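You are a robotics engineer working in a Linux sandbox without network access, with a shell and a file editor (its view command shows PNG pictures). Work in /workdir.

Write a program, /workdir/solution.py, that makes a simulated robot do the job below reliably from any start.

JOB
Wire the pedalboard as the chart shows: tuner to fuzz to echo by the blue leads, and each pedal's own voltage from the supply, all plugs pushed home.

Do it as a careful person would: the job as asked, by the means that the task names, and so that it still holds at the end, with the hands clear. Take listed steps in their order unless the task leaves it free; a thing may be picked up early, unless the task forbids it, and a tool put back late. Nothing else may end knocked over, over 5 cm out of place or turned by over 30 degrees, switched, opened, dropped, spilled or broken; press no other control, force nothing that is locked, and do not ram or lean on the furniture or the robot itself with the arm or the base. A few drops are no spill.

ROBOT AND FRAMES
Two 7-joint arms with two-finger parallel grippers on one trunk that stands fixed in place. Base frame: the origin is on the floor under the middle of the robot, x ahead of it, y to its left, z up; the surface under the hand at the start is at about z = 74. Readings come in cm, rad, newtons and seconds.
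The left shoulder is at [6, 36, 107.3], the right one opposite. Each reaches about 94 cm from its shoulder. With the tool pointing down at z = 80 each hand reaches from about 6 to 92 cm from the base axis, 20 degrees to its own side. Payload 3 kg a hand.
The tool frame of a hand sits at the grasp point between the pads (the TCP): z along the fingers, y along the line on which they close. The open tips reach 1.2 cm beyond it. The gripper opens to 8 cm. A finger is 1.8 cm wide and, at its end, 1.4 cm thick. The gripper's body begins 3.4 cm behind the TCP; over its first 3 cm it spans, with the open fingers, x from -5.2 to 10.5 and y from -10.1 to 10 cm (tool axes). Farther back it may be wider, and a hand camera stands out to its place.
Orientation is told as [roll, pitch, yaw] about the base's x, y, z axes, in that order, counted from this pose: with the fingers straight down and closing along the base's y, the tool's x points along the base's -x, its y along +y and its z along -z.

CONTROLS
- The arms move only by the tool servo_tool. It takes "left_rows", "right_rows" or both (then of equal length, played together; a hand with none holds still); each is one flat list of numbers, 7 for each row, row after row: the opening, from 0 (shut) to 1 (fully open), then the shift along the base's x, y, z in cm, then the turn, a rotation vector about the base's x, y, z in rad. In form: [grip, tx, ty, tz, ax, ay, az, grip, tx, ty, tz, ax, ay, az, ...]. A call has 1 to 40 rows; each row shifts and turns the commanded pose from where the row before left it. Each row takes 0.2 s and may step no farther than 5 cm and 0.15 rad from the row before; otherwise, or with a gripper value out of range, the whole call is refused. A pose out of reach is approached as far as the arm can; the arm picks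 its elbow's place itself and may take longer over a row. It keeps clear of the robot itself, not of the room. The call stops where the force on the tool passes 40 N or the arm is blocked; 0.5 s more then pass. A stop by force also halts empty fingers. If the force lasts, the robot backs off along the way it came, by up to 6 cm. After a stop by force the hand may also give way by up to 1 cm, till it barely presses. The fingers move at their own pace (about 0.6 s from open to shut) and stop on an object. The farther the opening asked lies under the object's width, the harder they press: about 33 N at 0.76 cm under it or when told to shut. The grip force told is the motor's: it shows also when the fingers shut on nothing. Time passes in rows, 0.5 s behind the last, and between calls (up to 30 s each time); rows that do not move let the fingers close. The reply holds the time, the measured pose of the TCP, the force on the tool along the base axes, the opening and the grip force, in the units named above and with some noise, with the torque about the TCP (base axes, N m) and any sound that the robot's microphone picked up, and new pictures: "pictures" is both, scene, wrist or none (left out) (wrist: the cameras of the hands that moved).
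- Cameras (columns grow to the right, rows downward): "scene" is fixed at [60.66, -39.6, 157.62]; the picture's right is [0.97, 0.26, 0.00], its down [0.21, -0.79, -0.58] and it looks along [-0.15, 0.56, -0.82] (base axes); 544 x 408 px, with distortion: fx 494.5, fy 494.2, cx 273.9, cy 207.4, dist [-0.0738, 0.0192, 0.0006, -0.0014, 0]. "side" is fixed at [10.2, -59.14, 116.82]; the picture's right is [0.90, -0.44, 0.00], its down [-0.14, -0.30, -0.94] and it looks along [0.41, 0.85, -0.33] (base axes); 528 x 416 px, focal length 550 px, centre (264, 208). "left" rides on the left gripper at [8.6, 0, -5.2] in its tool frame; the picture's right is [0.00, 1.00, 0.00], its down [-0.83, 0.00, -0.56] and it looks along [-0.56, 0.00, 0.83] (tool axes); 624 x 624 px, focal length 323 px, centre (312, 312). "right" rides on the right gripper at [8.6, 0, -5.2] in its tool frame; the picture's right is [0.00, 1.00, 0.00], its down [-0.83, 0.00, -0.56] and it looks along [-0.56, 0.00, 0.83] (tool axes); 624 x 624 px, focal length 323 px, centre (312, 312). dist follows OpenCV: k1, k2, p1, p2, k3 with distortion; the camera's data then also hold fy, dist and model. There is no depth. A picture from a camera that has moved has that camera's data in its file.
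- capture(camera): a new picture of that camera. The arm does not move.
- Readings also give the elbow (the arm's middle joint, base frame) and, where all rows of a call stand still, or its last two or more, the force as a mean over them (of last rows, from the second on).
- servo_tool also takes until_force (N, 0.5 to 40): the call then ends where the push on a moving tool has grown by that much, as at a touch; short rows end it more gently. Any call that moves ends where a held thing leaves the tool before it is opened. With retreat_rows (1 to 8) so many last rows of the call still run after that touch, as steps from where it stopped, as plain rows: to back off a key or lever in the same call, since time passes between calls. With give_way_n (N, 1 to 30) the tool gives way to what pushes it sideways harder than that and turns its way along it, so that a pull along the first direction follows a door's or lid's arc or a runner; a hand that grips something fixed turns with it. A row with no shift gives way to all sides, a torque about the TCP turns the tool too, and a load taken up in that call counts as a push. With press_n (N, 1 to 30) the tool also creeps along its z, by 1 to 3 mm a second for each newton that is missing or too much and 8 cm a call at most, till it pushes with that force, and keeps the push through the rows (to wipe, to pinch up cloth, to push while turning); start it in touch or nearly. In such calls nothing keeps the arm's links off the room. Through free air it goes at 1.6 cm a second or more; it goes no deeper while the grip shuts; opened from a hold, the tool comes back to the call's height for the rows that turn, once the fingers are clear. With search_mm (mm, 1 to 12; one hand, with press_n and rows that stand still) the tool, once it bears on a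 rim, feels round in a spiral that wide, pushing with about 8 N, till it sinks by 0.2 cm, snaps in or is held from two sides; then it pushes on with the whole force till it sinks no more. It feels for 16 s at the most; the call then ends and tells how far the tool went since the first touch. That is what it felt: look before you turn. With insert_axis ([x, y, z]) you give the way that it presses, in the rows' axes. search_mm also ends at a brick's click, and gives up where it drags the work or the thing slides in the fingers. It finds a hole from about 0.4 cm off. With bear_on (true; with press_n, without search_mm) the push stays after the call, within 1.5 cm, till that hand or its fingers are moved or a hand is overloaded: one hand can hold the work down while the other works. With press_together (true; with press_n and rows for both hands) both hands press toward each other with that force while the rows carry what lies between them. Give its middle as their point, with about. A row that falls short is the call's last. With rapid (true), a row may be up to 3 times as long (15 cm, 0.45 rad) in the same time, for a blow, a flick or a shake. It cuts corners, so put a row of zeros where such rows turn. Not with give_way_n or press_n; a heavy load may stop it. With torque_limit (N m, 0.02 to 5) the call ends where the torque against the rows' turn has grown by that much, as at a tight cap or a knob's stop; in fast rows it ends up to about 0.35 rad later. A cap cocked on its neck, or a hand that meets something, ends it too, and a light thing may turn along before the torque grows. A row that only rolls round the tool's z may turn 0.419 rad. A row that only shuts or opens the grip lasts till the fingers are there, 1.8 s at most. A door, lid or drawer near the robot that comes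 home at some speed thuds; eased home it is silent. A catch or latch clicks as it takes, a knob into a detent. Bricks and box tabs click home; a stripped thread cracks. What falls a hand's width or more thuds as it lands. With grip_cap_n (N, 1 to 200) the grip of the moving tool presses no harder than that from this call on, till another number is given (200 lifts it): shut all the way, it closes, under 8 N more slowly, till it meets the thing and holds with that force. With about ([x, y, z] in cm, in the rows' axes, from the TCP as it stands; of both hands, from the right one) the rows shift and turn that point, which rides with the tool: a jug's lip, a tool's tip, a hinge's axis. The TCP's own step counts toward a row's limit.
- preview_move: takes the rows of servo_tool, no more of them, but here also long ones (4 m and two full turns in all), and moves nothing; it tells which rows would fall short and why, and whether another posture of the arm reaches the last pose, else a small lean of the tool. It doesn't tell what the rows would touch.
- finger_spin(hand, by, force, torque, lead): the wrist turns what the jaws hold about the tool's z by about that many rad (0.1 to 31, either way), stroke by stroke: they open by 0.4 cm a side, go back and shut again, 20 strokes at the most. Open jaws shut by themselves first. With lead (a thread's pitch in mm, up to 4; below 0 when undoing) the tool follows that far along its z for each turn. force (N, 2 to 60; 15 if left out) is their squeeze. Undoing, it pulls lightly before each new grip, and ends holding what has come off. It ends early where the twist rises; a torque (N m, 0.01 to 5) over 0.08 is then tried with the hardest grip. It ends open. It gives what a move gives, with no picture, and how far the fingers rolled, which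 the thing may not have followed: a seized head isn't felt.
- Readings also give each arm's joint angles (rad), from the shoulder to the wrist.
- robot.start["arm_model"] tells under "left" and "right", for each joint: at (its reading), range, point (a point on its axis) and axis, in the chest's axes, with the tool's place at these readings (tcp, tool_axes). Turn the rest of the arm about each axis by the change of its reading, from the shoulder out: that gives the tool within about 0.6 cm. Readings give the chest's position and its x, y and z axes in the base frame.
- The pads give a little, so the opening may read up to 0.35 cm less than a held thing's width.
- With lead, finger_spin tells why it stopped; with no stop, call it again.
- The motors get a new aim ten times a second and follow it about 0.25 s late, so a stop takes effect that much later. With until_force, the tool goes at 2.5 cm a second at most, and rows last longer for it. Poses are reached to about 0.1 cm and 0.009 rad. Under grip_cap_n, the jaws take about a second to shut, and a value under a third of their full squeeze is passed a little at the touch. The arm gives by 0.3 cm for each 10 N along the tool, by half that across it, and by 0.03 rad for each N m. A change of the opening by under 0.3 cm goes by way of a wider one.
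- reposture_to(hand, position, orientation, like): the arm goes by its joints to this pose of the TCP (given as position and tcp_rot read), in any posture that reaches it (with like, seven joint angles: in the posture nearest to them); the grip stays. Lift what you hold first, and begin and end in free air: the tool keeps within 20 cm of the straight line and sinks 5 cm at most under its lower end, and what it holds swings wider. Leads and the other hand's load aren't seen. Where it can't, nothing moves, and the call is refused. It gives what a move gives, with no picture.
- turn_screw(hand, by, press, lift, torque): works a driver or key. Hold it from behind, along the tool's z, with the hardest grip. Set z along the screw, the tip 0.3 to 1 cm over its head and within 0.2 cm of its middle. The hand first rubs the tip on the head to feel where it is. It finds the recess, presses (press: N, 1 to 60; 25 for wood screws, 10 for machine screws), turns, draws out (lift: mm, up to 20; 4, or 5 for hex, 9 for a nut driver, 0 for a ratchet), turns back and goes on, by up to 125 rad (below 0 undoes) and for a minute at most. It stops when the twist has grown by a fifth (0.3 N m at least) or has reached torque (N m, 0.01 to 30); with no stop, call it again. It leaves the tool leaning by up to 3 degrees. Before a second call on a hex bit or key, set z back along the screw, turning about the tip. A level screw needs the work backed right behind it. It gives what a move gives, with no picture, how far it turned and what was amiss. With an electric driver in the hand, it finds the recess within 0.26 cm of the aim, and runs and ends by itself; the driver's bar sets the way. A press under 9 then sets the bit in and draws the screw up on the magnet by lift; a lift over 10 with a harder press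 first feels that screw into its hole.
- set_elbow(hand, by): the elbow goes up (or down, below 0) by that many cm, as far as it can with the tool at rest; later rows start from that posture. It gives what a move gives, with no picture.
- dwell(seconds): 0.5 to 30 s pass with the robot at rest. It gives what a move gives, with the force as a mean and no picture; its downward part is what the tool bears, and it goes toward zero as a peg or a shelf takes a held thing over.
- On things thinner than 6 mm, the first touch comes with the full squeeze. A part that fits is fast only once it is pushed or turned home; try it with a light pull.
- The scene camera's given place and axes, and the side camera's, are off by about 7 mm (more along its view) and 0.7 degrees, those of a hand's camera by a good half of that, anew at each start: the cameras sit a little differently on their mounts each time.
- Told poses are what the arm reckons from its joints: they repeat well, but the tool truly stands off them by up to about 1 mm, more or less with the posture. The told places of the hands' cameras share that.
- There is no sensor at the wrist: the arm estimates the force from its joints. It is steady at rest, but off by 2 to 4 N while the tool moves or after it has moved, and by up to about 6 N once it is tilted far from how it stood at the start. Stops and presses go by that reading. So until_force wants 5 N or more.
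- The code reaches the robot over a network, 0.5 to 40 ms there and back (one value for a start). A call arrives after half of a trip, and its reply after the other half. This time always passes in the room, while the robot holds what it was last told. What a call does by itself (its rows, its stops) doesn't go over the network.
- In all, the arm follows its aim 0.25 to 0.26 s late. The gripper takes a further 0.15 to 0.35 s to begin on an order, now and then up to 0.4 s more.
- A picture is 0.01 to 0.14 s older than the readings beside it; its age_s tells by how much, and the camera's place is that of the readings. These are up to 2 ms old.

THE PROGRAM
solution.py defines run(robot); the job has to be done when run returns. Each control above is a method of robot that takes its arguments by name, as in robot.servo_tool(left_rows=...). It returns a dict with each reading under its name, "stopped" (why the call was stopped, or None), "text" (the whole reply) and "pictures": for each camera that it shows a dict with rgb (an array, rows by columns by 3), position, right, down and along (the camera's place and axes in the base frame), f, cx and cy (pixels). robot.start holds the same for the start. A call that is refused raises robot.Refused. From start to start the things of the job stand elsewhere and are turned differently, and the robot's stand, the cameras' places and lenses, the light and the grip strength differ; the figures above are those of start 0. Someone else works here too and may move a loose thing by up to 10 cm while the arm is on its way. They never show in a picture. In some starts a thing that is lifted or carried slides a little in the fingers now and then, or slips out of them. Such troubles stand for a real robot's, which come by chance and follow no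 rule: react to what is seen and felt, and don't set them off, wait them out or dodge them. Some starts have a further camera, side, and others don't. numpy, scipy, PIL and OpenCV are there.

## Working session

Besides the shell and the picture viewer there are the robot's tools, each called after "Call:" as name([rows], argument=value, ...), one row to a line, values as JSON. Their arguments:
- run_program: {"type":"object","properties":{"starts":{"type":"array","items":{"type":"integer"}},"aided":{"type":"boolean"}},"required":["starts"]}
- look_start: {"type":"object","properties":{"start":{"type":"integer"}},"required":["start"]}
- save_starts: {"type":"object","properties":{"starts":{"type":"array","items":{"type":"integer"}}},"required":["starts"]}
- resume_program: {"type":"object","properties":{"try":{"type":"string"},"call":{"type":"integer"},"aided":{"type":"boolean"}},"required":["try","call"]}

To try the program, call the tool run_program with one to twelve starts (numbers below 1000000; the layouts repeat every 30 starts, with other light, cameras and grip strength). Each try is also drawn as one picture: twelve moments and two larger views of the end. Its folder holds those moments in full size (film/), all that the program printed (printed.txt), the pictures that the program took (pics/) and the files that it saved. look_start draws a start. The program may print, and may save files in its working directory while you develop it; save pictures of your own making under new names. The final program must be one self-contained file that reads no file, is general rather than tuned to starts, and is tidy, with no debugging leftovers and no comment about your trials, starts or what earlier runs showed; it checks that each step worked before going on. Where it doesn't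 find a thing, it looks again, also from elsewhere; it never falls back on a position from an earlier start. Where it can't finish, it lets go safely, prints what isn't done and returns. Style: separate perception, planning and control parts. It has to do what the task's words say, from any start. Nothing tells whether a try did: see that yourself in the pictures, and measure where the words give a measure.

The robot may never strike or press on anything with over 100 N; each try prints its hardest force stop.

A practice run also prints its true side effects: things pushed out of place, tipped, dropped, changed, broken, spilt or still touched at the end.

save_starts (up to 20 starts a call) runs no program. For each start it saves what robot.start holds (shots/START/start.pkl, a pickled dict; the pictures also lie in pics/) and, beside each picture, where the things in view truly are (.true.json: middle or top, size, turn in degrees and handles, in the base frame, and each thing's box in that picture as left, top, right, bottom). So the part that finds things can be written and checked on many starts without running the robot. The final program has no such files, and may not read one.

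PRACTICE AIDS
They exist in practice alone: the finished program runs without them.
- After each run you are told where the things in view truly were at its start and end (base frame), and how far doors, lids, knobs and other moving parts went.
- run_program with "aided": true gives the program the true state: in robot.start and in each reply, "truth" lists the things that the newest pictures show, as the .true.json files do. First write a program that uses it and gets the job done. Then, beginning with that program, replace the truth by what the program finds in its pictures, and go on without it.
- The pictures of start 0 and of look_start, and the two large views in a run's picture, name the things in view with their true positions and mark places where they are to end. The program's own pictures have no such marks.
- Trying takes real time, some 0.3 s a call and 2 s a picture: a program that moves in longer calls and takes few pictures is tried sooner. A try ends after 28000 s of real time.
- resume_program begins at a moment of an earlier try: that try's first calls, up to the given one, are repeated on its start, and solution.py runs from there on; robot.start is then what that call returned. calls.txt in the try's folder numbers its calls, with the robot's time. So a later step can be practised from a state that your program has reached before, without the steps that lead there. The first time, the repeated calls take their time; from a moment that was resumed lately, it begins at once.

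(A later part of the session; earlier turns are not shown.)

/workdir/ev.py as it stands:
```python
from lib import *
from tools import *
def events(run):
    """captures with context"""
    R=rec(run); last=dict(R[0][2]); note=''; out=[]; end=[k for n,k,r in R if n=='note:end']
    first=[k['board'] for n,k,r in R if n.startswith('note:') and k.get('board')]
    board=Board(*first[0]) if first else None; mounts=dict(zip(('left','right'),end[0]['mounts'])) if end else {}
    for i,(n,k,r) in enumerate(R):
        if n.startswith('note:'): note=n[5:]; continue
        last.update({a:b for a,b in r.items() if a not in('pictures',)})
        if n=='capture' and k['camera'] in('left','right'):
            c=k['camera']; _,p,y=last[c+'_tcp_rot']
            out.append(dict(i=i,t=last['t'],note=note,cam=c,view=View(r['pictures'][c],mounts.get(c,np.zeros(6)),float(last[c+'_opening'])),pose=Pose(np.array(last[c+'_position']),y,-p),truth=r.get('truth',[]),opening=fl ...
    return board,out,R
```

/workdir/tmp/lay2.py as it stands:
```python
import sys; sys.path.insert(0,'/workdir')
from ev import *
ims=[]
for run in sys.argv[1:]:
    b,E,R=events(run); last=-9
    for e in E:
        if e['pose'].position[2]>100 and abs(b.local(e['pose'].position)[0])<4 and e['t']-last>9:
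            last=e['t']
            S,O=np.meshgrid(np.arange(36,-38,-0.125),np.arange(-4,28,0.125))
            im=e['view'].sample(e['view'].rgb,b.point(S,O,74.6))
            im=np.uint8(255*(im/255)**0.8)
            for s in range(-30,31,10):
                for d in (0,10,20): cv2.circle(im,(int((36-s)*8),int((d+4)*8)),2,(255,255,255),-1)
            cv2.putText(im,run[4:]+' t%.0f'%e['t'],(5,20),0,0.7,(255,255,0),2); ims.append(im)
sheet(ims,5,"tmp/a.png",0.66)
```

Call:
run_program(starts=[169,179,199,209,150,175,164,167,159,171,153,158], aided=true)

```text
start 169: the program ran to its end; ended at 524 s after 226 calls; force stops 0; side effects: none; picture: runs/038_start169/film.png
truly, at the start (base frame, cm): blue patch lead middle [60.0, 14.0, 74.5]; patch plug middle [56.1, 25.1, 74.7], turned 8.0 degrees; patch plug middle [60.1, 25.4, 74.7], turned 10.0 degrees; blue patch lead middle [65.0, 5.4, 74.5]; patch plug middle [66.3, -6.2, 74.7], turned 178.0 degrees; patch plug middle [62.0, -5.6, 74.7], turned 176.0 degrees; black power lead middle [64.6, 23.7, 74.3]; power plug middle [62.8, 34.0, 74.5], turned -2.0 degrees; power plug middle [67.0, 33.8, 74.5], turned -2.0 degrees; black power lead middle [55.4, 14.5, 74.4]; power plug middle [57.3, 4.9, 74.6], turned 174.0 degrees; power plug middle [53.8, 3.7, 74.5], turned -176.0 degrees; door lever middle [38.9, 55.1, 102.1], turned to -0.0 degrees (shut 0.0, open 40.0); fuse middle [62.5, -18.4, 76.0], turned -90.0 degrees; pedalboard middle [77.5, 10.6, 77.9], turned -86.0 degrees; pilot bulb middle [62.5, -23.6, 76.5], turned -90.0 degrees
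truly, at the end (base frame, cm): blue patch lead middle [60.5, 5.2, 76.0]; patch plug middle [70.6, 13.3, 77.8], turned -86.0 degrees; patch plug middle [71.6, -1.8, 77.8], turned -87.0 degrees; blue patch lead middle [59.0, 21.8, 76.1]; patch plug middle [69.8, 25.7, 77.8], turned -86.0 degrees; patch plug middle [70.2, 20.5, 77.8], turned -86.0 degrees; black power lead middle [61.1, 0.8, 76.1]; power plug middle [70.4, 7.7, 77.8], turned -86.0 degrees; power plug middle [71.3, -5.5, 77.8], turned -86.0 degrees; black power lead middle [60.6, 9.4, 76.1]; power plug middle [70.7, 3.7, 77.8], turned 94.0 degrees; power plug middle [69.8, 16.9, 77.8], turned 94.0 degrees; door lever middle [38.9, 55.1, 102.1], turned to -0.0 degrees (shut 0.0, open 40.0); door middle [10.0, 55.1, 99.9], turned to 0.0 degrees (shut 0.0, open 100.0)
truly, parts that move: door lever turns from 0 (shut) to 40 (open) degrees: -0 at the start, -0 to -0 on the way, -0 at the end; door turns from 0 (shut) to 100 (open) degrees: 0 at the start, 0 to 0 on the way, 0 at the end
17 blue cord to LAY left
61 blue>fuzz in left
108 blue>tuner out left
137 blue cord to LAY left
190 black>supply 9 V left
249 black>fuzz 9 V left
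279 blue>LAY left
335 blue>fuzz out left
392 blue>echo in left
424 black>supply 18 V left
479 black>echo 18 V left
524 The pedalboard is wired.
real 816 cpu 43 {'servo_tool': 650, 'capture': 63, 'reposture_to': 15, 'dwell': 38} 8

start 179: the program ran to its end; ended at 438 s after 205 calls; force stops 0; side effects: none; picture: runs/038_start179/film.png
truly, at the start (base frame, cm): blue patch lead middle [59.4, 18.5, 74.5]; patch plug middle [55.1, 29.3, 74.7], turned 12.0 degrees; patch plug middle [59.0, 29.9, 74.7], turned 12.0 degrees; blue patch lead middle [64.1, 12.2, 74.4]; patch plug middle [66.7, 0.9, 74.7], turned -178.0 degrees; patch plug middle [62.5, 0.8, 74.7], turned -179.0 degrees; black power lead middle [64.7, 27.1, 74.3]; power plug middle [63.0, 37.4, 74.5], turned -2.0 degrees; power plug middle [67.2, 37.2, 74.5], turned -2.0 degrees; black power lead middle [57.6, 4.3, 74.3]; power plug middle [57.9, -6.1, 74.5], turned 171.0 degrees; power plug middle [53.8, -5.4, 74.5], turned 171.0 degrees; door lever middle [38.9, 60.1, 102.1], turned to -0.0 degrees (shut 0.0, open 40.0); fuse middle [62.5, -13.4, 76.0], turned -90.0 degrees; small valve middle [68.4, -13.4, 78.2], turned -30.0 degrees; pilot bulb middle [62.5, -18.6, 76.5], turned -90.0 degrees
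truly, at the end (base frame, cm): blue patch lead middle [59.1, 31.8, 76.0]; patch plug middle [69.7, 36.3, 77.8], turned -81.0 degrees; patch plug middle [70.5, 31.1, 77.8], turned -81.0 degrees; blue patch lead middle [62.2, 15.0, 76.1]; patch plug middle [71.5, 24.0, 77.8], turned -81.0 degrees; patch plug middle [73.8, 9.0, 77.8], turned -82.0 degrees; black power lead middle [61.8, 19.7, 76.0]; power plug middle [70.4, 27.5, 77.8], turned -81.0 degrees; power plug middle [72.4, 14.4, 77.8], turned -82.0 degrees; black power lead middle [63.1, 10.7, 76.0]; power plug middle [71.8, 18.4, 77.8], turned -81.0 degrees; power plug middle [73.7, 5.3, 77.8], turned -81.0 degrees; door lever middle [38.9, 60.1, 102.1], turned to -0.0 degrees (shut 0.0, open 40.0); door middle [10.0, 60.1, 99.9], turned to 0.0 degrees (shut 0.0, open 100.0)
truly, parts that move: door lever turns from 0 (shut) to 40 (open) degrees: -0 at the start, -0 to -0 on the way, -0 at the end; door turns from 0 (shut) to 100 (open) degrees: 0 at the start, 0 to 0 on the way, 0 at the end
20 blue cord to LAY left
70 black>fuzz 9 V left
120 black>supply 9 V left
152 blue>fuzz out left
208 blue>echo in left
245 blue>fuzz in left
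303 blue>tuner out left
335 black>supply 18 V left
392 black>echo 18 V left
438 The pedalboard is wired.
real 806 cpu 41 {'servo_tool': 620, 'capture': 70, 'reposture_to': 27, 'dwell': 35} 8

start 199: the program ran to its end; ended at 479 s after 212 calls; force stops 0; side effects: none; picture: runs/038_start199/film.png
truly, at the start (base frame, cm): blue patch lead middle [60.0, 14.0, 74.5]; patch plug middle [56.1, 25.1, 74.7], turned 8.0 degrees; patch plug middle [60.1, 25.4, 74.7], turned 10.0 degrees; blue patch lead middle [65.0, 5.4, 74.5]; patch plug middle [66.3, -6.3, 74.7], turned 178.0 degrees; patch plug middle [62.0, -5.6, 74.7], turned 176.0 degrees; black power lead middle [64.6, 23.7, 74.3]; power plug middle [62.9, 34.0, 74.5], turned -2.0 degrees; power plug middle [67.1, 33.8, 74.5], turned -2.0 degrees; black power lead middle [55.4, 14.5, 74.4]; power plug middle [57.3, 4.9, 74.6], turned 174.0 degrees; power plug middle [53.8, 3.7, 74.5], turned -176.0 degrees; door lever middle [38.9, 55.1, 102.1], turned to -0.0 degrees (shut 0.0, open 40.0); fuse middle [62.5, -18.4, 76.0], turned -90.0 degrees; small valve middle [68.4, -18.4, 78.2], turned -30.0 degrees; pilot bulb middle [62.5, -23.6, 76.5], turned -90.0 degrees
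truly, at the end (base frame, cm): blue patch lead middle [60.6, 5.1, 76.3]; patch plug middle [71.6, -1.8, 77.8], turned 93.0 degrees; patch plug middle [70.6, 13.3, 77.8], turned 94.0 degrees; blue patch lead middle [58.9, 22.3, 76.0]; patch plug middle [69.8, 25.7, 77.8], turned -86.0 degrees; patch plug middle [70.2, 20.5, 77.8], turned -86.0 degrees; black power lead middle [61.1, 0.8, 76.0]; power plug middle [70.4, 7.7, 77.8], turned -86.0 degrees; power plug middle [71.3, -5.5, 77.8], turned -86.0 degrees; black power lead middle [60.6, 9.3, 76.3]; power plug middle [70.6, 3.7, 77.8], turned 94.0 degrees; power plug middle [69.8, 16.9, 77.8], turned 94.0 degrees; door lever middle [38.9, 55.1, 102.1], turned to -0.0 degrees (shut 0.0, open 40.0); door middle [10.0, 55.1, 99.9], turned to 0.0 degrees (shut 0.0, open 100.0)
truly, parts that move: door lever turns from 0 (shut) to 40 (open) degrees: -0 at the start, -0 to -0 on the way, -0 at the end; door turns from 0 (shut) to 100 (open) degrees: 0 at the start, 0 to 0 on the way, 0 at the end
19 blue cord to LAY left
69 blue>fuzz in left
119 blue>tuner out left
148 blue cord to LAY left
202 blue>fuzz out left
256 blue>echo in left
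290 black>supply 9 V left
347 black>fuzz 9 V left
378 black>supply 18 V left
432 black>echo 18 V left
479 The pedalboard is wired.
real 806 cpu 43 {'servo_tool': 618, 'capture': 68, 'reposture_to': 19, 'dwell': 48} 8

start 209: the program ran to its end; ended at 468 s after 219 calls; force stops 0; side effects: none; picture: runs/038_start209/film.png
truly, at the start (base frame, cm): blue patch lead middle [59.4, 18.5, 74.5]; patch plug middle [55.1, 29.3, 74.7], turned 12.0 degrees; patch plug middle [59.0, 29.9, 74.7], turned 12.0 degrees; blue patch lead middle [64.1, 12.2, 74.4]; patch plug middle [66.7, 0.9, 74.7], turned -178.0 degrees; patch plug middle [62.5, 0.8, 74.7], turned -179.0 degrees; black power lead middle [64.7, 27.1, 74.3]; power plug middle [63.0, 37.4, 74.5], turned -2.0 degrees; power plug middle [67.2, 37.2, 74.5], turned -2.0 degrees; black power lead middle [57.6, 4.3, 74.3]; power plug middle [57.9, -6.1, 74.5], turned 171.0 degrees; power plug middle [53.8, -5.4, 74.5], turned 171.0 degrees; door lever middle [38.9, 60.1, 102.1], turned to -0.0 degrees (shut 0.0, open 40.0); fuse middle [62.5, -13.4, 76.0], turned -90.0 degrees; small valve middle [68.4, -13.4, 78.2], turned -30.0 degrees; pilot bulb middle [62.5, -18.6, 76.5], turned -90.0 degrees
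truly, at the end (base frame, cm): blue patch lead middle [62.2, 14.8, 76.0]; patch plug middle [71.6, 24.0, 77.8], turned -81.0 degrees; patch plug middle [73.8, 9.0, 77.8], turned -82.0 degrees; blue patch lead middle [59.2, 31.9, 75.9]; patch plug middle [69.7, 36.3, 77.8], turned -82.0 degrees; patch plug middle [70.5, 31.1, 77.8], turned -81.0 degrees; black power lead middle [61.8, 19.5, 76.1]; power plug middle [70.4, 27.5, 77.8], turned -81.0 degrees; power plug middle [72.4, 14.4, 77.8], turned -82.0 degrees; black power lead middle [63.1, 10.8, 76.1]; power plug middle [71.8, 18.4, 77.9], turned -81.0 degrees; power plug middle [73.7, 5.3, 77.8], turned -81.0 degrees; door lever middle [38.9, 60.1, 102.1], turned to -0.0 degrees (shut 0.0, open 40.0); door middle [10.0, 60.1, 99.9], turned to 0.0 degrees (shut 0.0, open 100.0)
truly, parts that move: door lever turns from 0 (shut) to 40 (open) degrees: -0 at the start, -0 to -0 on the way, -0 at the end; door turns from 0 (shut) to 100 (open) degrees: 0 at the start, 0 to 0 on the way, 0 at the end
21 blue cord to LAY left
63 black cord to LAY left
106 blue>echo in left
152 blue>fuzz out left
185 black>supply 9 V left
241 black>fuzz 9 V left
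276 blue>fuzz in left
335 blue>tuner out left
367 black>supply 18 V left
424 black>echo 18 V left
468 The pedalboard is wired.
real 796 cpu 48 {'servo_tool': 602, 'capture': 69, 'reposture_to': 21, 'dwell': 45} 8

start 150: the program ran to its end; ended at 663 s after 311 calls; force stops 0; side effects: none; picture: runs/038_start150/film.png
truly, at the start (base frame, cm): blue patch lead middle [43.2, 17.2, 74.3]; patch plug middle [39.0, 28.0, 74.7], turned 10.0 degrees; patch plug middle [43.2, 28.7, 74.7], turned 11.0 degrees; blue patch lead middle [48.1, 3.1, 74.4]; patch plug middle [50.8, -8.1, 74.7], turned -176.0 degrees; patch plug middle [46.7, -8.4, 74.7], turned -176.0 degrees; black power lead middle [51.3, 13.9, 74.3]; power plug middle [47.4, 23.6, 74.5], turned 10.0 degrees; power plug middle [51.6, 24.3, 74.5], turned 10.0 degrees; black power lead middle [37.8, 9.6, 74.3]; power plug middle [44.4, 1.5, 74.5], turned -152.0 degrees; power plug middle [40.7, -0.4, 74.5], turned -152.0 degrees; door lever middle [23.9, 55.1, 102.1], turned to -0.0 degrees (shut 0.0, open 40.0); small valve middle [53.4, -18.4, 78.2], turned -30.0 degrees; fuse middle [47.5, -18.4, 76.0], turned -90.0 degrees; rectifier valve middle [59.2, -18.4, 79.4], turned -65.0 degrees
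truly, at the end (base frame, cm): blue patch lead middle [48.9, 28.3, 76.0]; patch plug middle [60.4, 29.3, 77.8], turned -99.0 degrees; patch plug middle [59.6, 24.2, 77.8], turned -99.0 degrees; blue patch lead middle [46.8, 11.1, 76.0]; patch plug middle [58.4, 17.1, 77.8], turned -99.0 degrees; patch plug middle [56.1, 2.1, 77.8], turned -99.0 degrees; black power lead middle [47.7, 15.3, 76.0]; power plug middle [56.3, 7.7, 77.8], turned -98.0 degrees; black power lead middle [46.4, 6.7, 75.9]; power plug middle [56.9, 11.6, 77.8], turned -98.0 degrees; power plug middle [54.9, -1.4, 77.8], turned -99.0 degrees; door lever middle [23.9, 55.1, 102.1], turned to -0.0 degrees (shut 0.0, open 40.0); amplifier chassis middle [57.0, -45.0, 79.9], turned -90.0 degrees; pilot bulb middle [47.5, -23.6, 76.5], turned -90.0 degrees; small valve middle [53.4, -23.6, 78.2], turned -70.0 degrees; fuse middle [47.5, -18.4, 76.0], turned -90.0 degrees
truly, parts that move: door lever turns from 0 (shut) to 40 (open) degrees: -0 at the start, -0 to -0 on the way, -0 at the end
19 blue>LAY left
62 blue>echo in left
113 blue>fuzz out left
143 black>supply 9 V left
199 black>fuzz 9 V left
230 Raking a black lead away from the board left
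259 black>supply 18 V left
274 Trouble: something is in the way of the fingers
289 Unplugging fuzz 9 V to make way for another lead.
310 Laying the lead in supply 9 V again left
364 blue>fuzz in left
420 blue>tuner out left
457 black>supply 18 V left
509 black>echo 18 V left
543 Dragging a black lead into the open left
564 black>supply 9 V left
620 black>fuzz 9 V left
663 The pedalboard is wired.
real 1018 cpu 63 {'servo_tool': 789, 'capture': 85, 'reposture_to': 22, 'dwell': 43} 8

start 175: the program ran to its end; ended at 449 s after 222 calls; force stops 0; side effects: none; picture: runs/038_start175/film.png
truly, at the start (base frame, cm): blue patch lead middle [53.1, 9.6, 74.3]; patch plug middle [49.9, 20.6, 74.7], turned 5.0 degrees; patch plug middle [54.1, 21.1, 74.7], turned 6.0 degrees; blue patch lead middle [62.8, 9.6, 74.4]; patch plug middle [62.7, -1.8, 74.7], turned 169.0 degrees; patch plug middle [58.5, -1.2, 74.7], turned 169.0 degrees; black power lead middle [63.0, 22.6, 74.3]; power plug middle [56.4, 31.0, 74.5], turned 32.0 degrees; power plug middle [60.3, 32.5, 74.5], turned 26.0 degrees; black power lead middle [50.2, 9.2, 74.4]; power plug middle [50.6, -0.9, 74.6], turned 168.0 degrees; power plug middle [47.2, -0.9, 74.5], turned 175.0 degrees; door lever middle [33.9, 55.1, 102.1], turned to -0.0 degrees (shut 0.0, open 40.0); rectifier valve middle [69.2, -18.4, 79.4], turned -65.0 degrees; small valve middle [63.4, -18.4, 78.2], turned -30.0 degrees; small valve middle [63.4, -23.6, 78.2], turned -70.0 degrees
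truly, at the end (base frame, cm): blue patch lead middle [57.0, 10.8, 76.0]; patch plug middle [68.3, 17.5, 77.8], turned -95.0 degrees; patch plug middle [66.9, 2.4, 77.8], turned -96.0 degrees; blue patch lead middle [58.2, 28.5, 76.0]; patch plug middle [69.5, 29.8, 77.8], turned -95.0 degrees; patch plug middle [69.0, 24.7, 77.8], turned -95.0 degrees; black power lead middle [56.9, 6.7, 76.1]; power plug middle [67.2, 12.0, 77.8], turned -95.0 degrees; power plug middle [65.9, -1.1, 77.8], turned -96.0 degrees; black power lead middle [57.7, 15.3, 76.0]; power plug middle [68.0, 21.1, 77.8], turned -95.0 degrees; power plug middle [66.8, 8.0, 77.8], turned -96.0 degrees; door lever middle [33.9, 55.1, 102.1], turned to -0.0 degrees (shut 0.0, open 40.0); door middle [5.0, 55.1, 99.9], turned to 0.0 degrees (shut 0.0, open 100.0)
truly, parts that move: door lever turns from 0 (shut) to 40 (open) degrees: -0 at the start, -0 to -0 on the way, -0 at the end; door turns from 0 (shut) to 100 (open) degrees: 0 at the start, 0 to 0 on the way, 0 at the end
20 blue cord to LAY right
81 blue>echo in left
132 blue>fuzz out left
164 black>supply 9 V left
219 black>fuzz 9 V left
253 black>supply 18 V left
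309 black>echo 18 V left
344 blue>fuzz in left
401 blue>tuner out left
449 The pedalboard is wired.
real 827 cpu 42 {'servo_tool': 628, 'capture': 86, 'dwell': 43, 'reposture_to': 10} 8

start 164: the program ran to its end; ended at 499 s after 236 calls; force stops 0; side effects: none; picture: runs/038_start164/film.png
truly, at the start (base frame, cm): blue patch lead middle [51.8, 15.6, 74.3]; patch plug middle [49.0, 26.8, 74.7], turned 3.0 degrees; patch plug middle [53.2, 27.1, 74.7], turned 3.0 degrees; blue patch lead middle [69.0, 15.7, 74.3]; patch plug middle [65.7, 4.6, 74.7], turned 153.0 degrees; patch plug middle [62.0, 6.5, 74.7], turned 153.0 degrees; black power lead middle [63.6, 24.4, 74.3]; power plug middle [61.0, 34.5, 74.5], turned 3.0 degrees; power plug middle [65.2, 34.7, 74.5], turned 3.0 degrees; black power lead middle [63.5, 4.6, 74.5]; power plug middle [62.5, -5.6, 74.5], turned 165.0 degrees; power plug middle [58.4, -4.5, 74.5], turned 165.0 degrees; door lever middle [33.9, 60.1, 102.1], turned to -0.0 degrees (shut 0.0, open 40.0); rectifier valve middle [69.2, -13.4, 79.4], turned -65.0 degrees; power valve middle [75.0, -13.4, 78.7], turned -50.0 degrees; small valve middle [63.4, -13.4, 78.2], turned -30.0 degrees
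truly, at the end (base frame, cm): blue patch lead middle [60.6, 16.5, 76.0]; patch plug middle [71.2, 24.2, 77.8], turned -90.0 degrees; patch plug middle [71.2, 9.1, 77.8], turned -90.0 degrees; blue patch lead middle [60.0, 33.7, 76.0]; patch plug middle [71.2, 36.7, 77.8], turned -90.0 degrees; patch plug middle [71.2, 31.5, 77.8], turned -90.0 degrees; black power lead middle [60.9, 12.4, 76.2]; power plug middle [70.5, 18.7, 77.9], turned -91.0 degrees; power plug middle [70.6, 5.5, 77.8], turned -90.0 degrees; black power lead middle [60.9, 21.2, 75.8]; power plug middle [70.6, 27.9, 77.8], turned -90.0 degrees; power plug middle [70.6, 14.7, 77.8], turned -90.0 degrees; door middle [5.0, 60.1, 99.9], turned to 0.0 degrees (shut 0.0, open 100.0)
truly, parts that move: door lever turns from 0 (shut) to 40 (open) degrees: -0 at the start, -0 to -0 on the way, -0 at the end; door turns from 0 (shut) to 100 (open) degrees: 0 at the start, 0 to 0 on the way, 0 at the end
18 black>LAY left
64 black cord to LAY left
108 Dragging a blue lead into the open left
136 blue>echo in left
184 blue>fuzz out left
217 black>supply 9 V left
271 black>fuzz 9 V left
306 blue>fuzz in left
364 blue>tuner out left
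400 black>supply 18 V left
452 black>echo 18 V left
499 The pedalboard is wired.
real 767 cpu 55 {'servo_tool': 582, 'capture': 73, 'reposture_to': 17, 'dwell': 31} 8

start 167: the program ran to its end; ended at 979 s after 411 calls; force stops 0; side effects: none; picture: runs/038_start167/film.png
truly, at the start (base frame, cm): blue patch lead middle [56.8, 20.1, 74.5]; patch plug middle [49.7, 29.2, 74.7], turned 27.0 degrees; patch plug middle [53.5, 31.1, 74.7], turned 28.0 degrees; blue patch lead middle [64.3, 2.1, 74.5]; patch plug middle [62.7, -9.3, 74.7], turned 162.0 degrees; patch plug middle [58.7, -8.0, 74.7], turned 160.0 degrees; black power lead middle [63.4, 15.3, 74.3]; power plug middle [60.6, 24.7, 74.6], turned 0.0 degrees; power plug middle [62.5, 25.8, 74.5], turned 15.0 degrees; black power lead middle [52.0, 5.3, 74.3]; power plug middle [53.5, -5.0, 74.5], turned 177.0 degrees; power plug middle [49.3, -4.8, 74.5], turned 177.0 degrees; door lever middle [33.9, 55.1, 102.1], turned to -0.0 degrees (shut 0.0, open 40.0); rectifier valve middle [69.2, -18.4, 79.4], turned -65.0 degrees; small valve middle [63.4, -18.4, 78.2], turned -30.0 degrees; small valve middle [63.4, -23.6, 78.2], turned -70.0 degrees
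truly, at the end (base frame, cm): blue patch lead middle [54.4, 25.1, 75.9]; patch plug middle [65.5, 27.8, 77.8], turned -90.0 degrees; patch plug middle [65.6, 22.6, 77.8], turned -89.0 degrees; blue patch lead middle [55.1, 7.5, 76.0]; patch plug middle [65.6, 15.4, 77.8], turned -89.0 degrees; patch plug middle [65.7, 0.2, 77.8], turned -90.0 degrees; black power lead middle [55.4, 12.1, 76.2]; power plug middle [65.0, 19.0, 77.8], turned -89.0 degrees; power plug middle [65.1, 5.8, 77.8], turned 91.0 degrees; black power lead middle [51.6, 8.7, 75.5]; power plug middle [65.0, 9.8, 77.9], turned -91.0 degrees; power plug middle [55.1, -0.1, 74.6], turned -100.0 degrees; pedalboard middle [72.4, 12.3, 77.9], turned -90.0 degrees; small valve middle [63.4, -18.4, 78.2], turned -30.0 degrees; fuse middle [57.5, -18.4, 76.0], turned -90.0 degrees; wiring chart middle [89.4, 18.5, 87.7], turned -89.0 degrees
truly, parts that move: door lever turns from 0 (shut) to 40 (open) degrees: -0 at the start, -0 to -0 on the way, -0 at the end; door turns from 0 (shut) to 100 (open) degrees: 0 at the start, 0 to 0 on the way, 0 at the end
19 Dragging a blue lead into the open left
46 blue>fuzz in left
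98 blue>tuner out left
127 blue>echo in left
187 blue>fuzz out left
228 black cord to LAY left
281 black cord to LAY left
338 black>supply 9 V left
390 black>fuzz 9 V left
392 Trouble: there is no room for the fingers
398 Laying the lead in supply 9 V again left
448 Laying the lead in supply 9 V again left
505 black cord to LAY left
566 black>supply 18 V left
619 black>echo 18 V left
654 Unplugging echo 18 V to make way for another lead.
672 Laying the lead in supply 18 V again left
727 black>supply 9 V left
730 Trouble: there is no room for the fingers
741 black>supply 9 V left
746 Trouble: there is no room for the fingers
757 Dragging a black lead into the open left
787 black>supply 9 V left
843 Laying the lead in supply 9 V again left
894 black>fuzz 9 V left
924 black>supply 18 V left
979 Laying the lead in supply 18 V again left
real 1490 cpu 69 {'servo_tool': 1211, 'capture': 104, 'reposture_to': 20, 'dwell': 70} 7

start 159: the program ran to its end; ended at 449 s after 209 calls; force stops 0; side effects: none; picture: runs/038_start159/film.png
truly, at the start (base frame, cm): blue patch lead middle [36.4, 18.7, 74.3]; patch plug middle [39.0, 30.1, 74.7], turned -21.0 degrees; patch plug middle [42.5, 28.4, 74.7], turned -22.0 degrees; blue patch lead middle [51.0, 8.9, 74.5]; patch plug middle [52.7, -2.6, 74.7], turned 178.0 degrees; patch plug middle [48.6, -2.4, 74.7], turned 177.0 degrees; black power lead middle [47.3, 12.0, 74.3]; power plug middle [47.7, 22.1, 74.5], turned -13.0 degrees; power plug middle [51.4, 21.9, 74.5], turned -16.0 degrees; black power lead middle [41.8, 6.5, 74.4]; power plug middle [44.8, -3.2, 74.5], turned -173.0 degrees; power plug middle [41.1, -4.1, 74.5], turned -175.0 degrees; rectifier valve middle [59.2, -18.4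, 79.4], turned -65.0 degrees; small valve middle [53.4, -18.4, 78.2], turned -30.0 degrees; power valve middle [65.0, -18.4, 78.7], turned -50.0 degrees; small valve middle [53.4, -23.6, 78.2], turned -70.0 degrees
truly, at the end (base frame, cm): blue patch lead middle [45.1, 19.2, 76.0]; patch plug middle [55.6, 23.8, 77.8], turned -80.0 degrees; patch plug middle [56.5, 18.7, 77.8], turned -80.0 degrees; blue patch lead middle [48.6, 2.1, 76.0]; patch plug middle [57.7, 11.6, 77.8], turned -80.0 degrees; patch plug middle [60.3, -3.3, 77.8], turned -81.0 degrees; black power lead middle [49.6, -2.0, 76.2]; power plug middle [58.0, 6.0, 77.9], turned -80.0 degrees; power plug middle [60.3, -7.0, 77.8], turned -81.0 degrees; black power lead middle [48.1, 6.6, 76.1]; power plug middle [56.4, 15.0, 77.8], turned -79.0 degrees; power plug middle [58.7, 2.1, 77.8], turned -81.0 degrees; door lever middle [23.9, 55.1, 102.1], turned to -0.0 degrees (shut 0.0, open 40.0); amplifier chassis middle [57.0, -45.0, 79.9], turned -90.0 degrees; pilot bulb middle [47.5, -23.6, 76.5], turned -90.0 degrees; small valve middle [53.4, -23.6, 78.2], turned -70.0 degrees
truly, parts that move: door lever turns from 0 (shut) to 40 (open) degrees: -0 at the start, -0 to -0 on the way, -0 at the end
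20 blue>echo in left
73 blue>fuzz out left
106 black>supply 9 V left
120 Trouble: something is in the way of the fingers
134 black>supply 9 V left
153 Trouble: the fingers shut to 1.40 cm, not to 1.05 cm
168 black>supply 9 V left
232 black>fuzz 9 V left
263 black>supply 18 V left
318 black>echo 18 V left
351 blue>fuzz in left
405 blue>tuner out left
449 The pedalboard is wired.
real 815 cpu 44 {'servo_tool': 648, 'capture': 77, 'dwell': 27, 'reposture_to': 2} 8

start 171: the program ran to its end; ended at 732 s after 319 calls; force stops 0; side effects: none; picture: runs/038_start171/film.png
truly, at the start (base frame, cm): blue patch lead middle [39.8, 25.4, 74.3]; patch plug middle [39.3, 36.9, 74.7], turned -8.0 degrees; patch plug middle [43.5, 36.3, 74.7], turned -8.0 degrees; blue patch lead middle [48.9, 4.0, 74.3]; patch plug middle [51.4, -7.3, 74.7], turned -178.0 degrees; patch plug middle [47.2, -7.5, 74.7], turned -178.0 degrees; black power lead middle [39.8, 23.0, 74.7]; power plug middle [46.2, 29.6, 74.6], turned 148.0 degrees; power plug middle [48.6, 28.9, 74.6], turned 118.0 degrees; black power lead middle [39.8, 2.3, 74.3]; power plug middle [43.6, -6.3, 74.5], turned -176.0 degrees; power plug middle [39.5, -9.1, 74.5], turned -174.0 degrees; rectifier valve middle [59.2, -18.4, 79.4], turned -65.0 degrees; small valve middle [53.4, -18.4, 78.2], turned -30.0 degrees; small valve middle [53.4, -23.6, 78.2], turned -70.0 degrees; power valve middle [65.0, -18.4, 78.7], turned -50.0 degrees
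truly, at the end (base frame, cm): blue patch lead middle [45.8, 31.2, 76.0]; blue patch lead middle [45.2, 13.8, 76.0]; patch plug middle [56.3, 20.9, 77.8], turned -93.0 degrees; patch plug middle [55.4, 5.8, 77.8], turned -94.0 degrees; black power lead middle [46.6, 18.8, 76.8]; power plug middle [55.0, 11.4, 77.8], turned 83.0 degrees; black power lead middle [45.2, 9.6, 76.1]; power plug middle [55.3, 15.4, 77.8], turned -93.0 degrees; power plug middle [54.5, 2.2, 77.8], turned -94.0 degrees; door lever middle [23.9, 55.1, 102.1], turned to -0.0 degrees (shut 0.0, open 40.0); amplifier chassis middle [57.0, -45.0, 79.9], turned -90.0 degrees; pilot bulb middle [47.5, -23.6, 76.5], turned -90.0 degrees; small valve middle [53.4, -23.6, 78.2], turned -70.0 degrees; pedalboard middle [62.8, 17.3, 77.9], turned -94.0 degrees; fuse middle [47.5, -18.4, 76.0], turned -90.0 degrees; small valve middle [53.4, -18.4, 78.2], turned -30.0 degrees
truly, parts that move: door lever turns from 0 (shut) to 40 (open) degrees: -0 at the start, -0 to -0 on the way, -0 at the end
26 blue>echo in left
76 blue>fuzz out left
105 black>supply 18 V left
166 black>echo 18 V left
197 black>supply 9 V left
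251 black>fuzz 9 V left
257 Trouble: there is no room for the fingers
264 Laying the lead in supply 9 V again left
317 Laying the lead in supply 9 V again left
370 blue>fuzz in left
431 blue>tuner out left
468 black>supply 9 V left
525 Laying the lead in supply 9 V again left
575 Laying the lead in supply 9 V again left
630 black>supply 9 V left
687 black>fuzz 9 V left
732 The pedalboard is wired.
real 1187 cpu 42 {'servo_tool': 975, 'capture': 88, 'reposture_to': 22, 'dwell': 56} 8

start 153: the program ran to its end; ended at 814 s after 324 calls; force stops 0; side effects: none; picture: runs/038_start153/film.png
truly, at the start (base frame, cm): blue patch lead middle [49.5, 21.2, 74.3]; patch plug middle [48.7, 32.8, 74.7], turned -7.0 degrees; patch plug middle [52.9, 32.3, 74.7], turned -7.0 degrees; blue patch lead middle [56.0, 6.8, 74.8]; patch plug middle [62.7, -2.7, 74.7], turned 42.0 degrees; patch plug middle [59.8, -2.8, 74.8], turned 11.0 degrees; black power lead middle [61.1, 16.2, 74.4]; power plug middle [57.5, 25.5, 74.6], turned 8.0 degrees; power plug middle [61.3, 27.0, 74.5], turned 8.0 degrees; black power lead middle [57.1, 8.0, 74.4]; power plug middle [54.6, -2.0, 74.5], turned 158.0 degrees; power plug middle [50.9, -0.6, 74.5], turned 156.0 degrees; door lever middle [33.9, 60.1, 102.1], turned to -0.0 degrees (shut 0.0, open 40.0); small valve middle [63.4, -13.4, 78.2], turned -30.0 degrees; rectifier valve middle [69.2, -13.4, 79.4], turned -65.0 degrees; fuse middle [57.5, -13.4, 76.0], turned -90.0 degrees
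truly, at the end (base frame, cm): blue patch lead middle [59.0, 15.7, 76.0]; patch plug middle [69.2, 23.9, 77.8], turned -86.0 degrees; patch plug middle [70.0, 8.8, 77.8], turned -87.0 degrees; blue patch lead middle [57.5, 33.0, 76.7]; patch plug middle [68.8, 31.1, 77.8], turned 93.0 degrees; patch plug middle [68.5, 36.3, 77.8], turned 93.0 degrees; black power lead middle [59.5, 11.4, 76.0]; power plug middle [68.9, 18.3, 77.8], turned -87.0 degrees; power plug middle [69.6, 5.1, 77.8], turned -88.0 degrees; black power lead middle [59.1, 20.0, 76.1]; power plug middle [68.4, 27.5, 77.8], turned -87.0 degrees; power plug middle [69.1, 14.3, 77.9], turned -86.0 degrees; door lever middle [33.9, 60.1, 102.1], turned to -0.0 degrees (shut 0.0, open 40.0); door middle [5.0, 60.1, 99.9], turned to 0.0 degrees (shut 0.0, open 100.0)
truly, parts that move: door lever turns from 0 (shut) to 40 (open) degrees: -0 at the start, -0 to -0 on the way, -0 at the end; door turns from 0 (shut) to 100 (open) degrees: 0 at the start, 0 to 0 on the way, 0 at the end
18 blue>echo in left
68 blue>fuzz out left
98 blue cord to LAY left
153 blue>fuzz in left
209 blue>tuner out left
245 black>supply 18 V left
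303 black>echo 18 V left
340 black cord to LAY left
391 black cord to LAY left
404 Trouble: the fingers shut to 0.00 cm, not to 0.38 cm
414 black cord to LAY left
463 black cord to LAY left
512 black cord to LAY left
562 black cord to LAY left
611 black cord to LAY left
660 black cord to LAY left
709 black>supply 9 V left
765 black>fuzz 9 V left
814 The pedalboard is wired.
real 1287 cpu 42 {'servo_tool': 1066, 'capture': 76, 'dwell': 76, 'reposture_to': 15} 8

start 158: the program ran to its end; ended at 417 s after 206 calls; force stops 0; side effects: none; picture: runs/038_start158/film.png
truly, at the start (base frame, cm): blue patch lead middle [40.6, 29.9, 74.3]; patch plug middle [43.9, 40.9, 74.7], turned -28.0 degrees; patch plug middle [47.6, 38.9, 74.7], turned -28.0 degrees; blue patch lead middle [55.2, 18.5, 74.5]; patch plug middle [56.3, 6.9, 74.7], turned 178.0 degrees; patch plug middle [52.1, 7.4, 74.7], turned 175.0 degrees; black power lead middle [56.3, 20.6, 74.4]; power plug middle [48.9, 28.9, 74.6], turned 33.0 degrees; power plug middle [56.2, 31.2, 74.5], turned 14.0 degrees; black power lead middle [44.4, 15.4, 74.3]; power plug middle [46.2, 5.1, 74.5], turned 178.0 degrees; power plug middle [42.0, 5.2, 74.5], turned 178.0 degrees; door lever middle [28.9, 60.1, 102.1], turned to -0.0 degrees (shut 0.0, open 40.0); fuse middle [52.5, -13.4, 76.0], turned -90.0 degrees; small valve middle [58.4, -13.4, 78.2], turned -30.0 degrees; pilot bulb middle [52.5, -18.6, 76.5], turned -90.0 degrees
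truly, at the end (base frame, cm): blue patch lead middle [52.3, 37.4, 76.1]; patch plug middle [63.7, 38.8, 77.8], turned -97.0 degrees; patch plug middle [63.1, 33.6, 77.8], turned -97.0 degrees; blue patch lead middle [50.8, 20.4, 76.0]; patch plug middle [62.3, 26.5, 77.8], turned -96.0 degrees; patch plug middle [60.5, 11.4, 77.8], turned -97.0 degrees; black power lead middle [51.6, 24.5, 76.0]; power plug middle [62.1, 30.1, 77.8], turned -97.0 degrees; power plug middle [60.5, 17.0, 77.9], turned -96.0 degrees; black power lead middle [50.6, 15.9, 75.9]; power plug middle [61.0, 21.0, 77.8], turned -97.0 degrees; power plug middle [59.4, 7.9, 77.8], turned -97.0 degrees; door lever middle [28.9, 60.1, 102.1], turned to -0.0 degrees (shut 0.0, open 40.0); amplifier chassis middle [62.0, -40.0, 79.9], turned -90.0 degrees
truly, parts that move: door lever turns from 0 (shut) to 40 (open) degrees: -0 at the start, -0 to -0 on the way, -0 at the end
17 blue cord to LAY left
68 blue>fuzz out left
116 blue>echo in left
149 black>supply 18 V left
206 black>echo 18 V left
236 black>supply 9 V left
287 black>fuzz 9 V left
318 blue>fuzz in left
372 blue>tuner out left
417 The pedalboard is wired.
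real 677 cpu 40 {'servo_tool': 509, 'capture': 68, 'reposture_to': 24, 'dwell': 27} 8
```

```bash
cd /workdir && cat dev.py | head -70 && python tmp/lay2.py 038_start167 && echo ok
```

```text
MOST_TROUBLES=10
class _Enough(BaseException): pass
def run(robot):
    import builtins
    robot=Recorder(robot); job=Job(robot); t0=_time.time(); n=[0]
    def log(*a):
        text=' '.join(map(str,a)); robot.note(text,filled=[s.name for s in job.filled],board=job.board and (job.board.origin,job.board.yaw))
        if text.startswith('  push True'): return
        for x,y in (('Taking a ',''),(' plug to ','>'),(' with the ',' '),(' hand.',''),('a better place','LAY'),('the force on the tool changed by as much as was asked','touch')): text=text.replace(x,y)
        builtins.print('%.0f'%job.readings['t'],text[:110],flush=True)
        n[0]+=text.startswith(('Trouble','Laying','Unplug'))+0.5*('LAY' in text)
        if n[0]>MOST_TROUBLES: raise _Enough()
    globals()['print']=log
    release,push=job.release,job.push
    def logged_release(socket): log('  push True'); return release(socket)
    def logged_push(*a,**k):
        ok=push(*a,**k)
        if not ok: log('  no snap')
        return ok
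    job.release,job.push=logged_release,logged_push
    try: job.run()
    except _Enough: pass
    finally:
        job.robot.note('end',board=(job.board.origin,job.board.yaw),mounts=(job.left.mount,job.right.mount))
        builtins.print('real %.0f cpu %.0f'%(_time.time()-t0,_time.process_time()),{k:int(v) for k,v in robot.real.items()},len(job.filled))
ok
```

View /workdir/tmp/a.png

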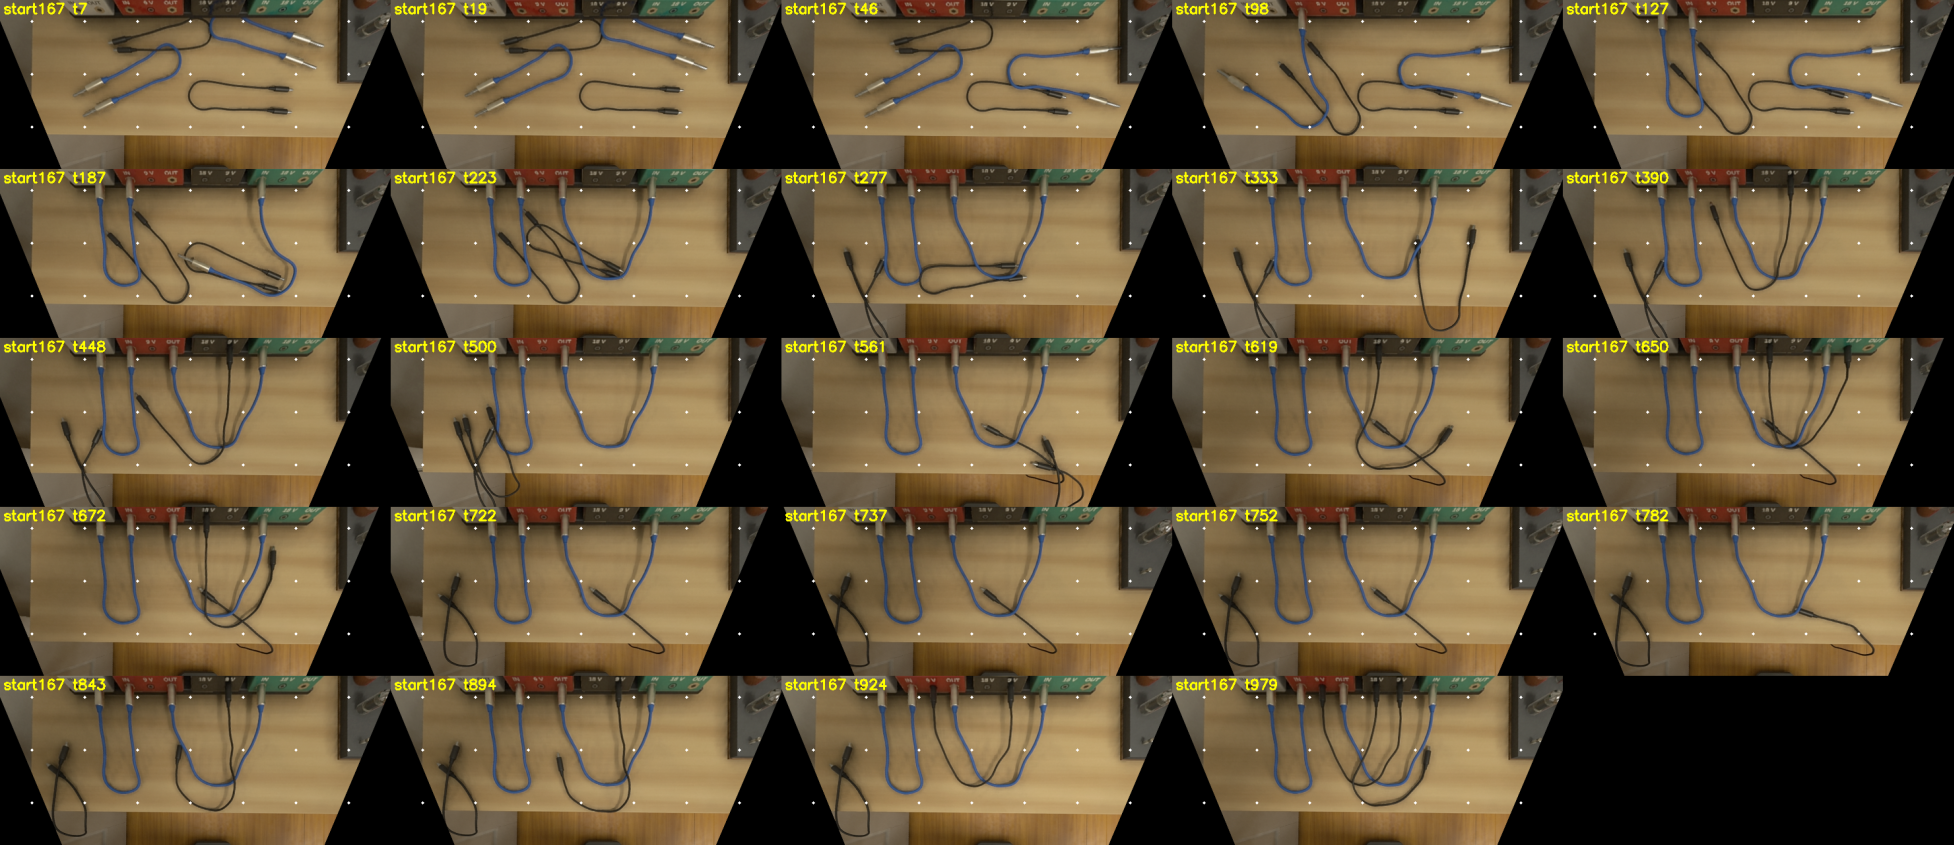

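```bash
cd /workdir && python tmp/lay2.py 038_start153 038_start171 && echo ok
```

```text
ok
```

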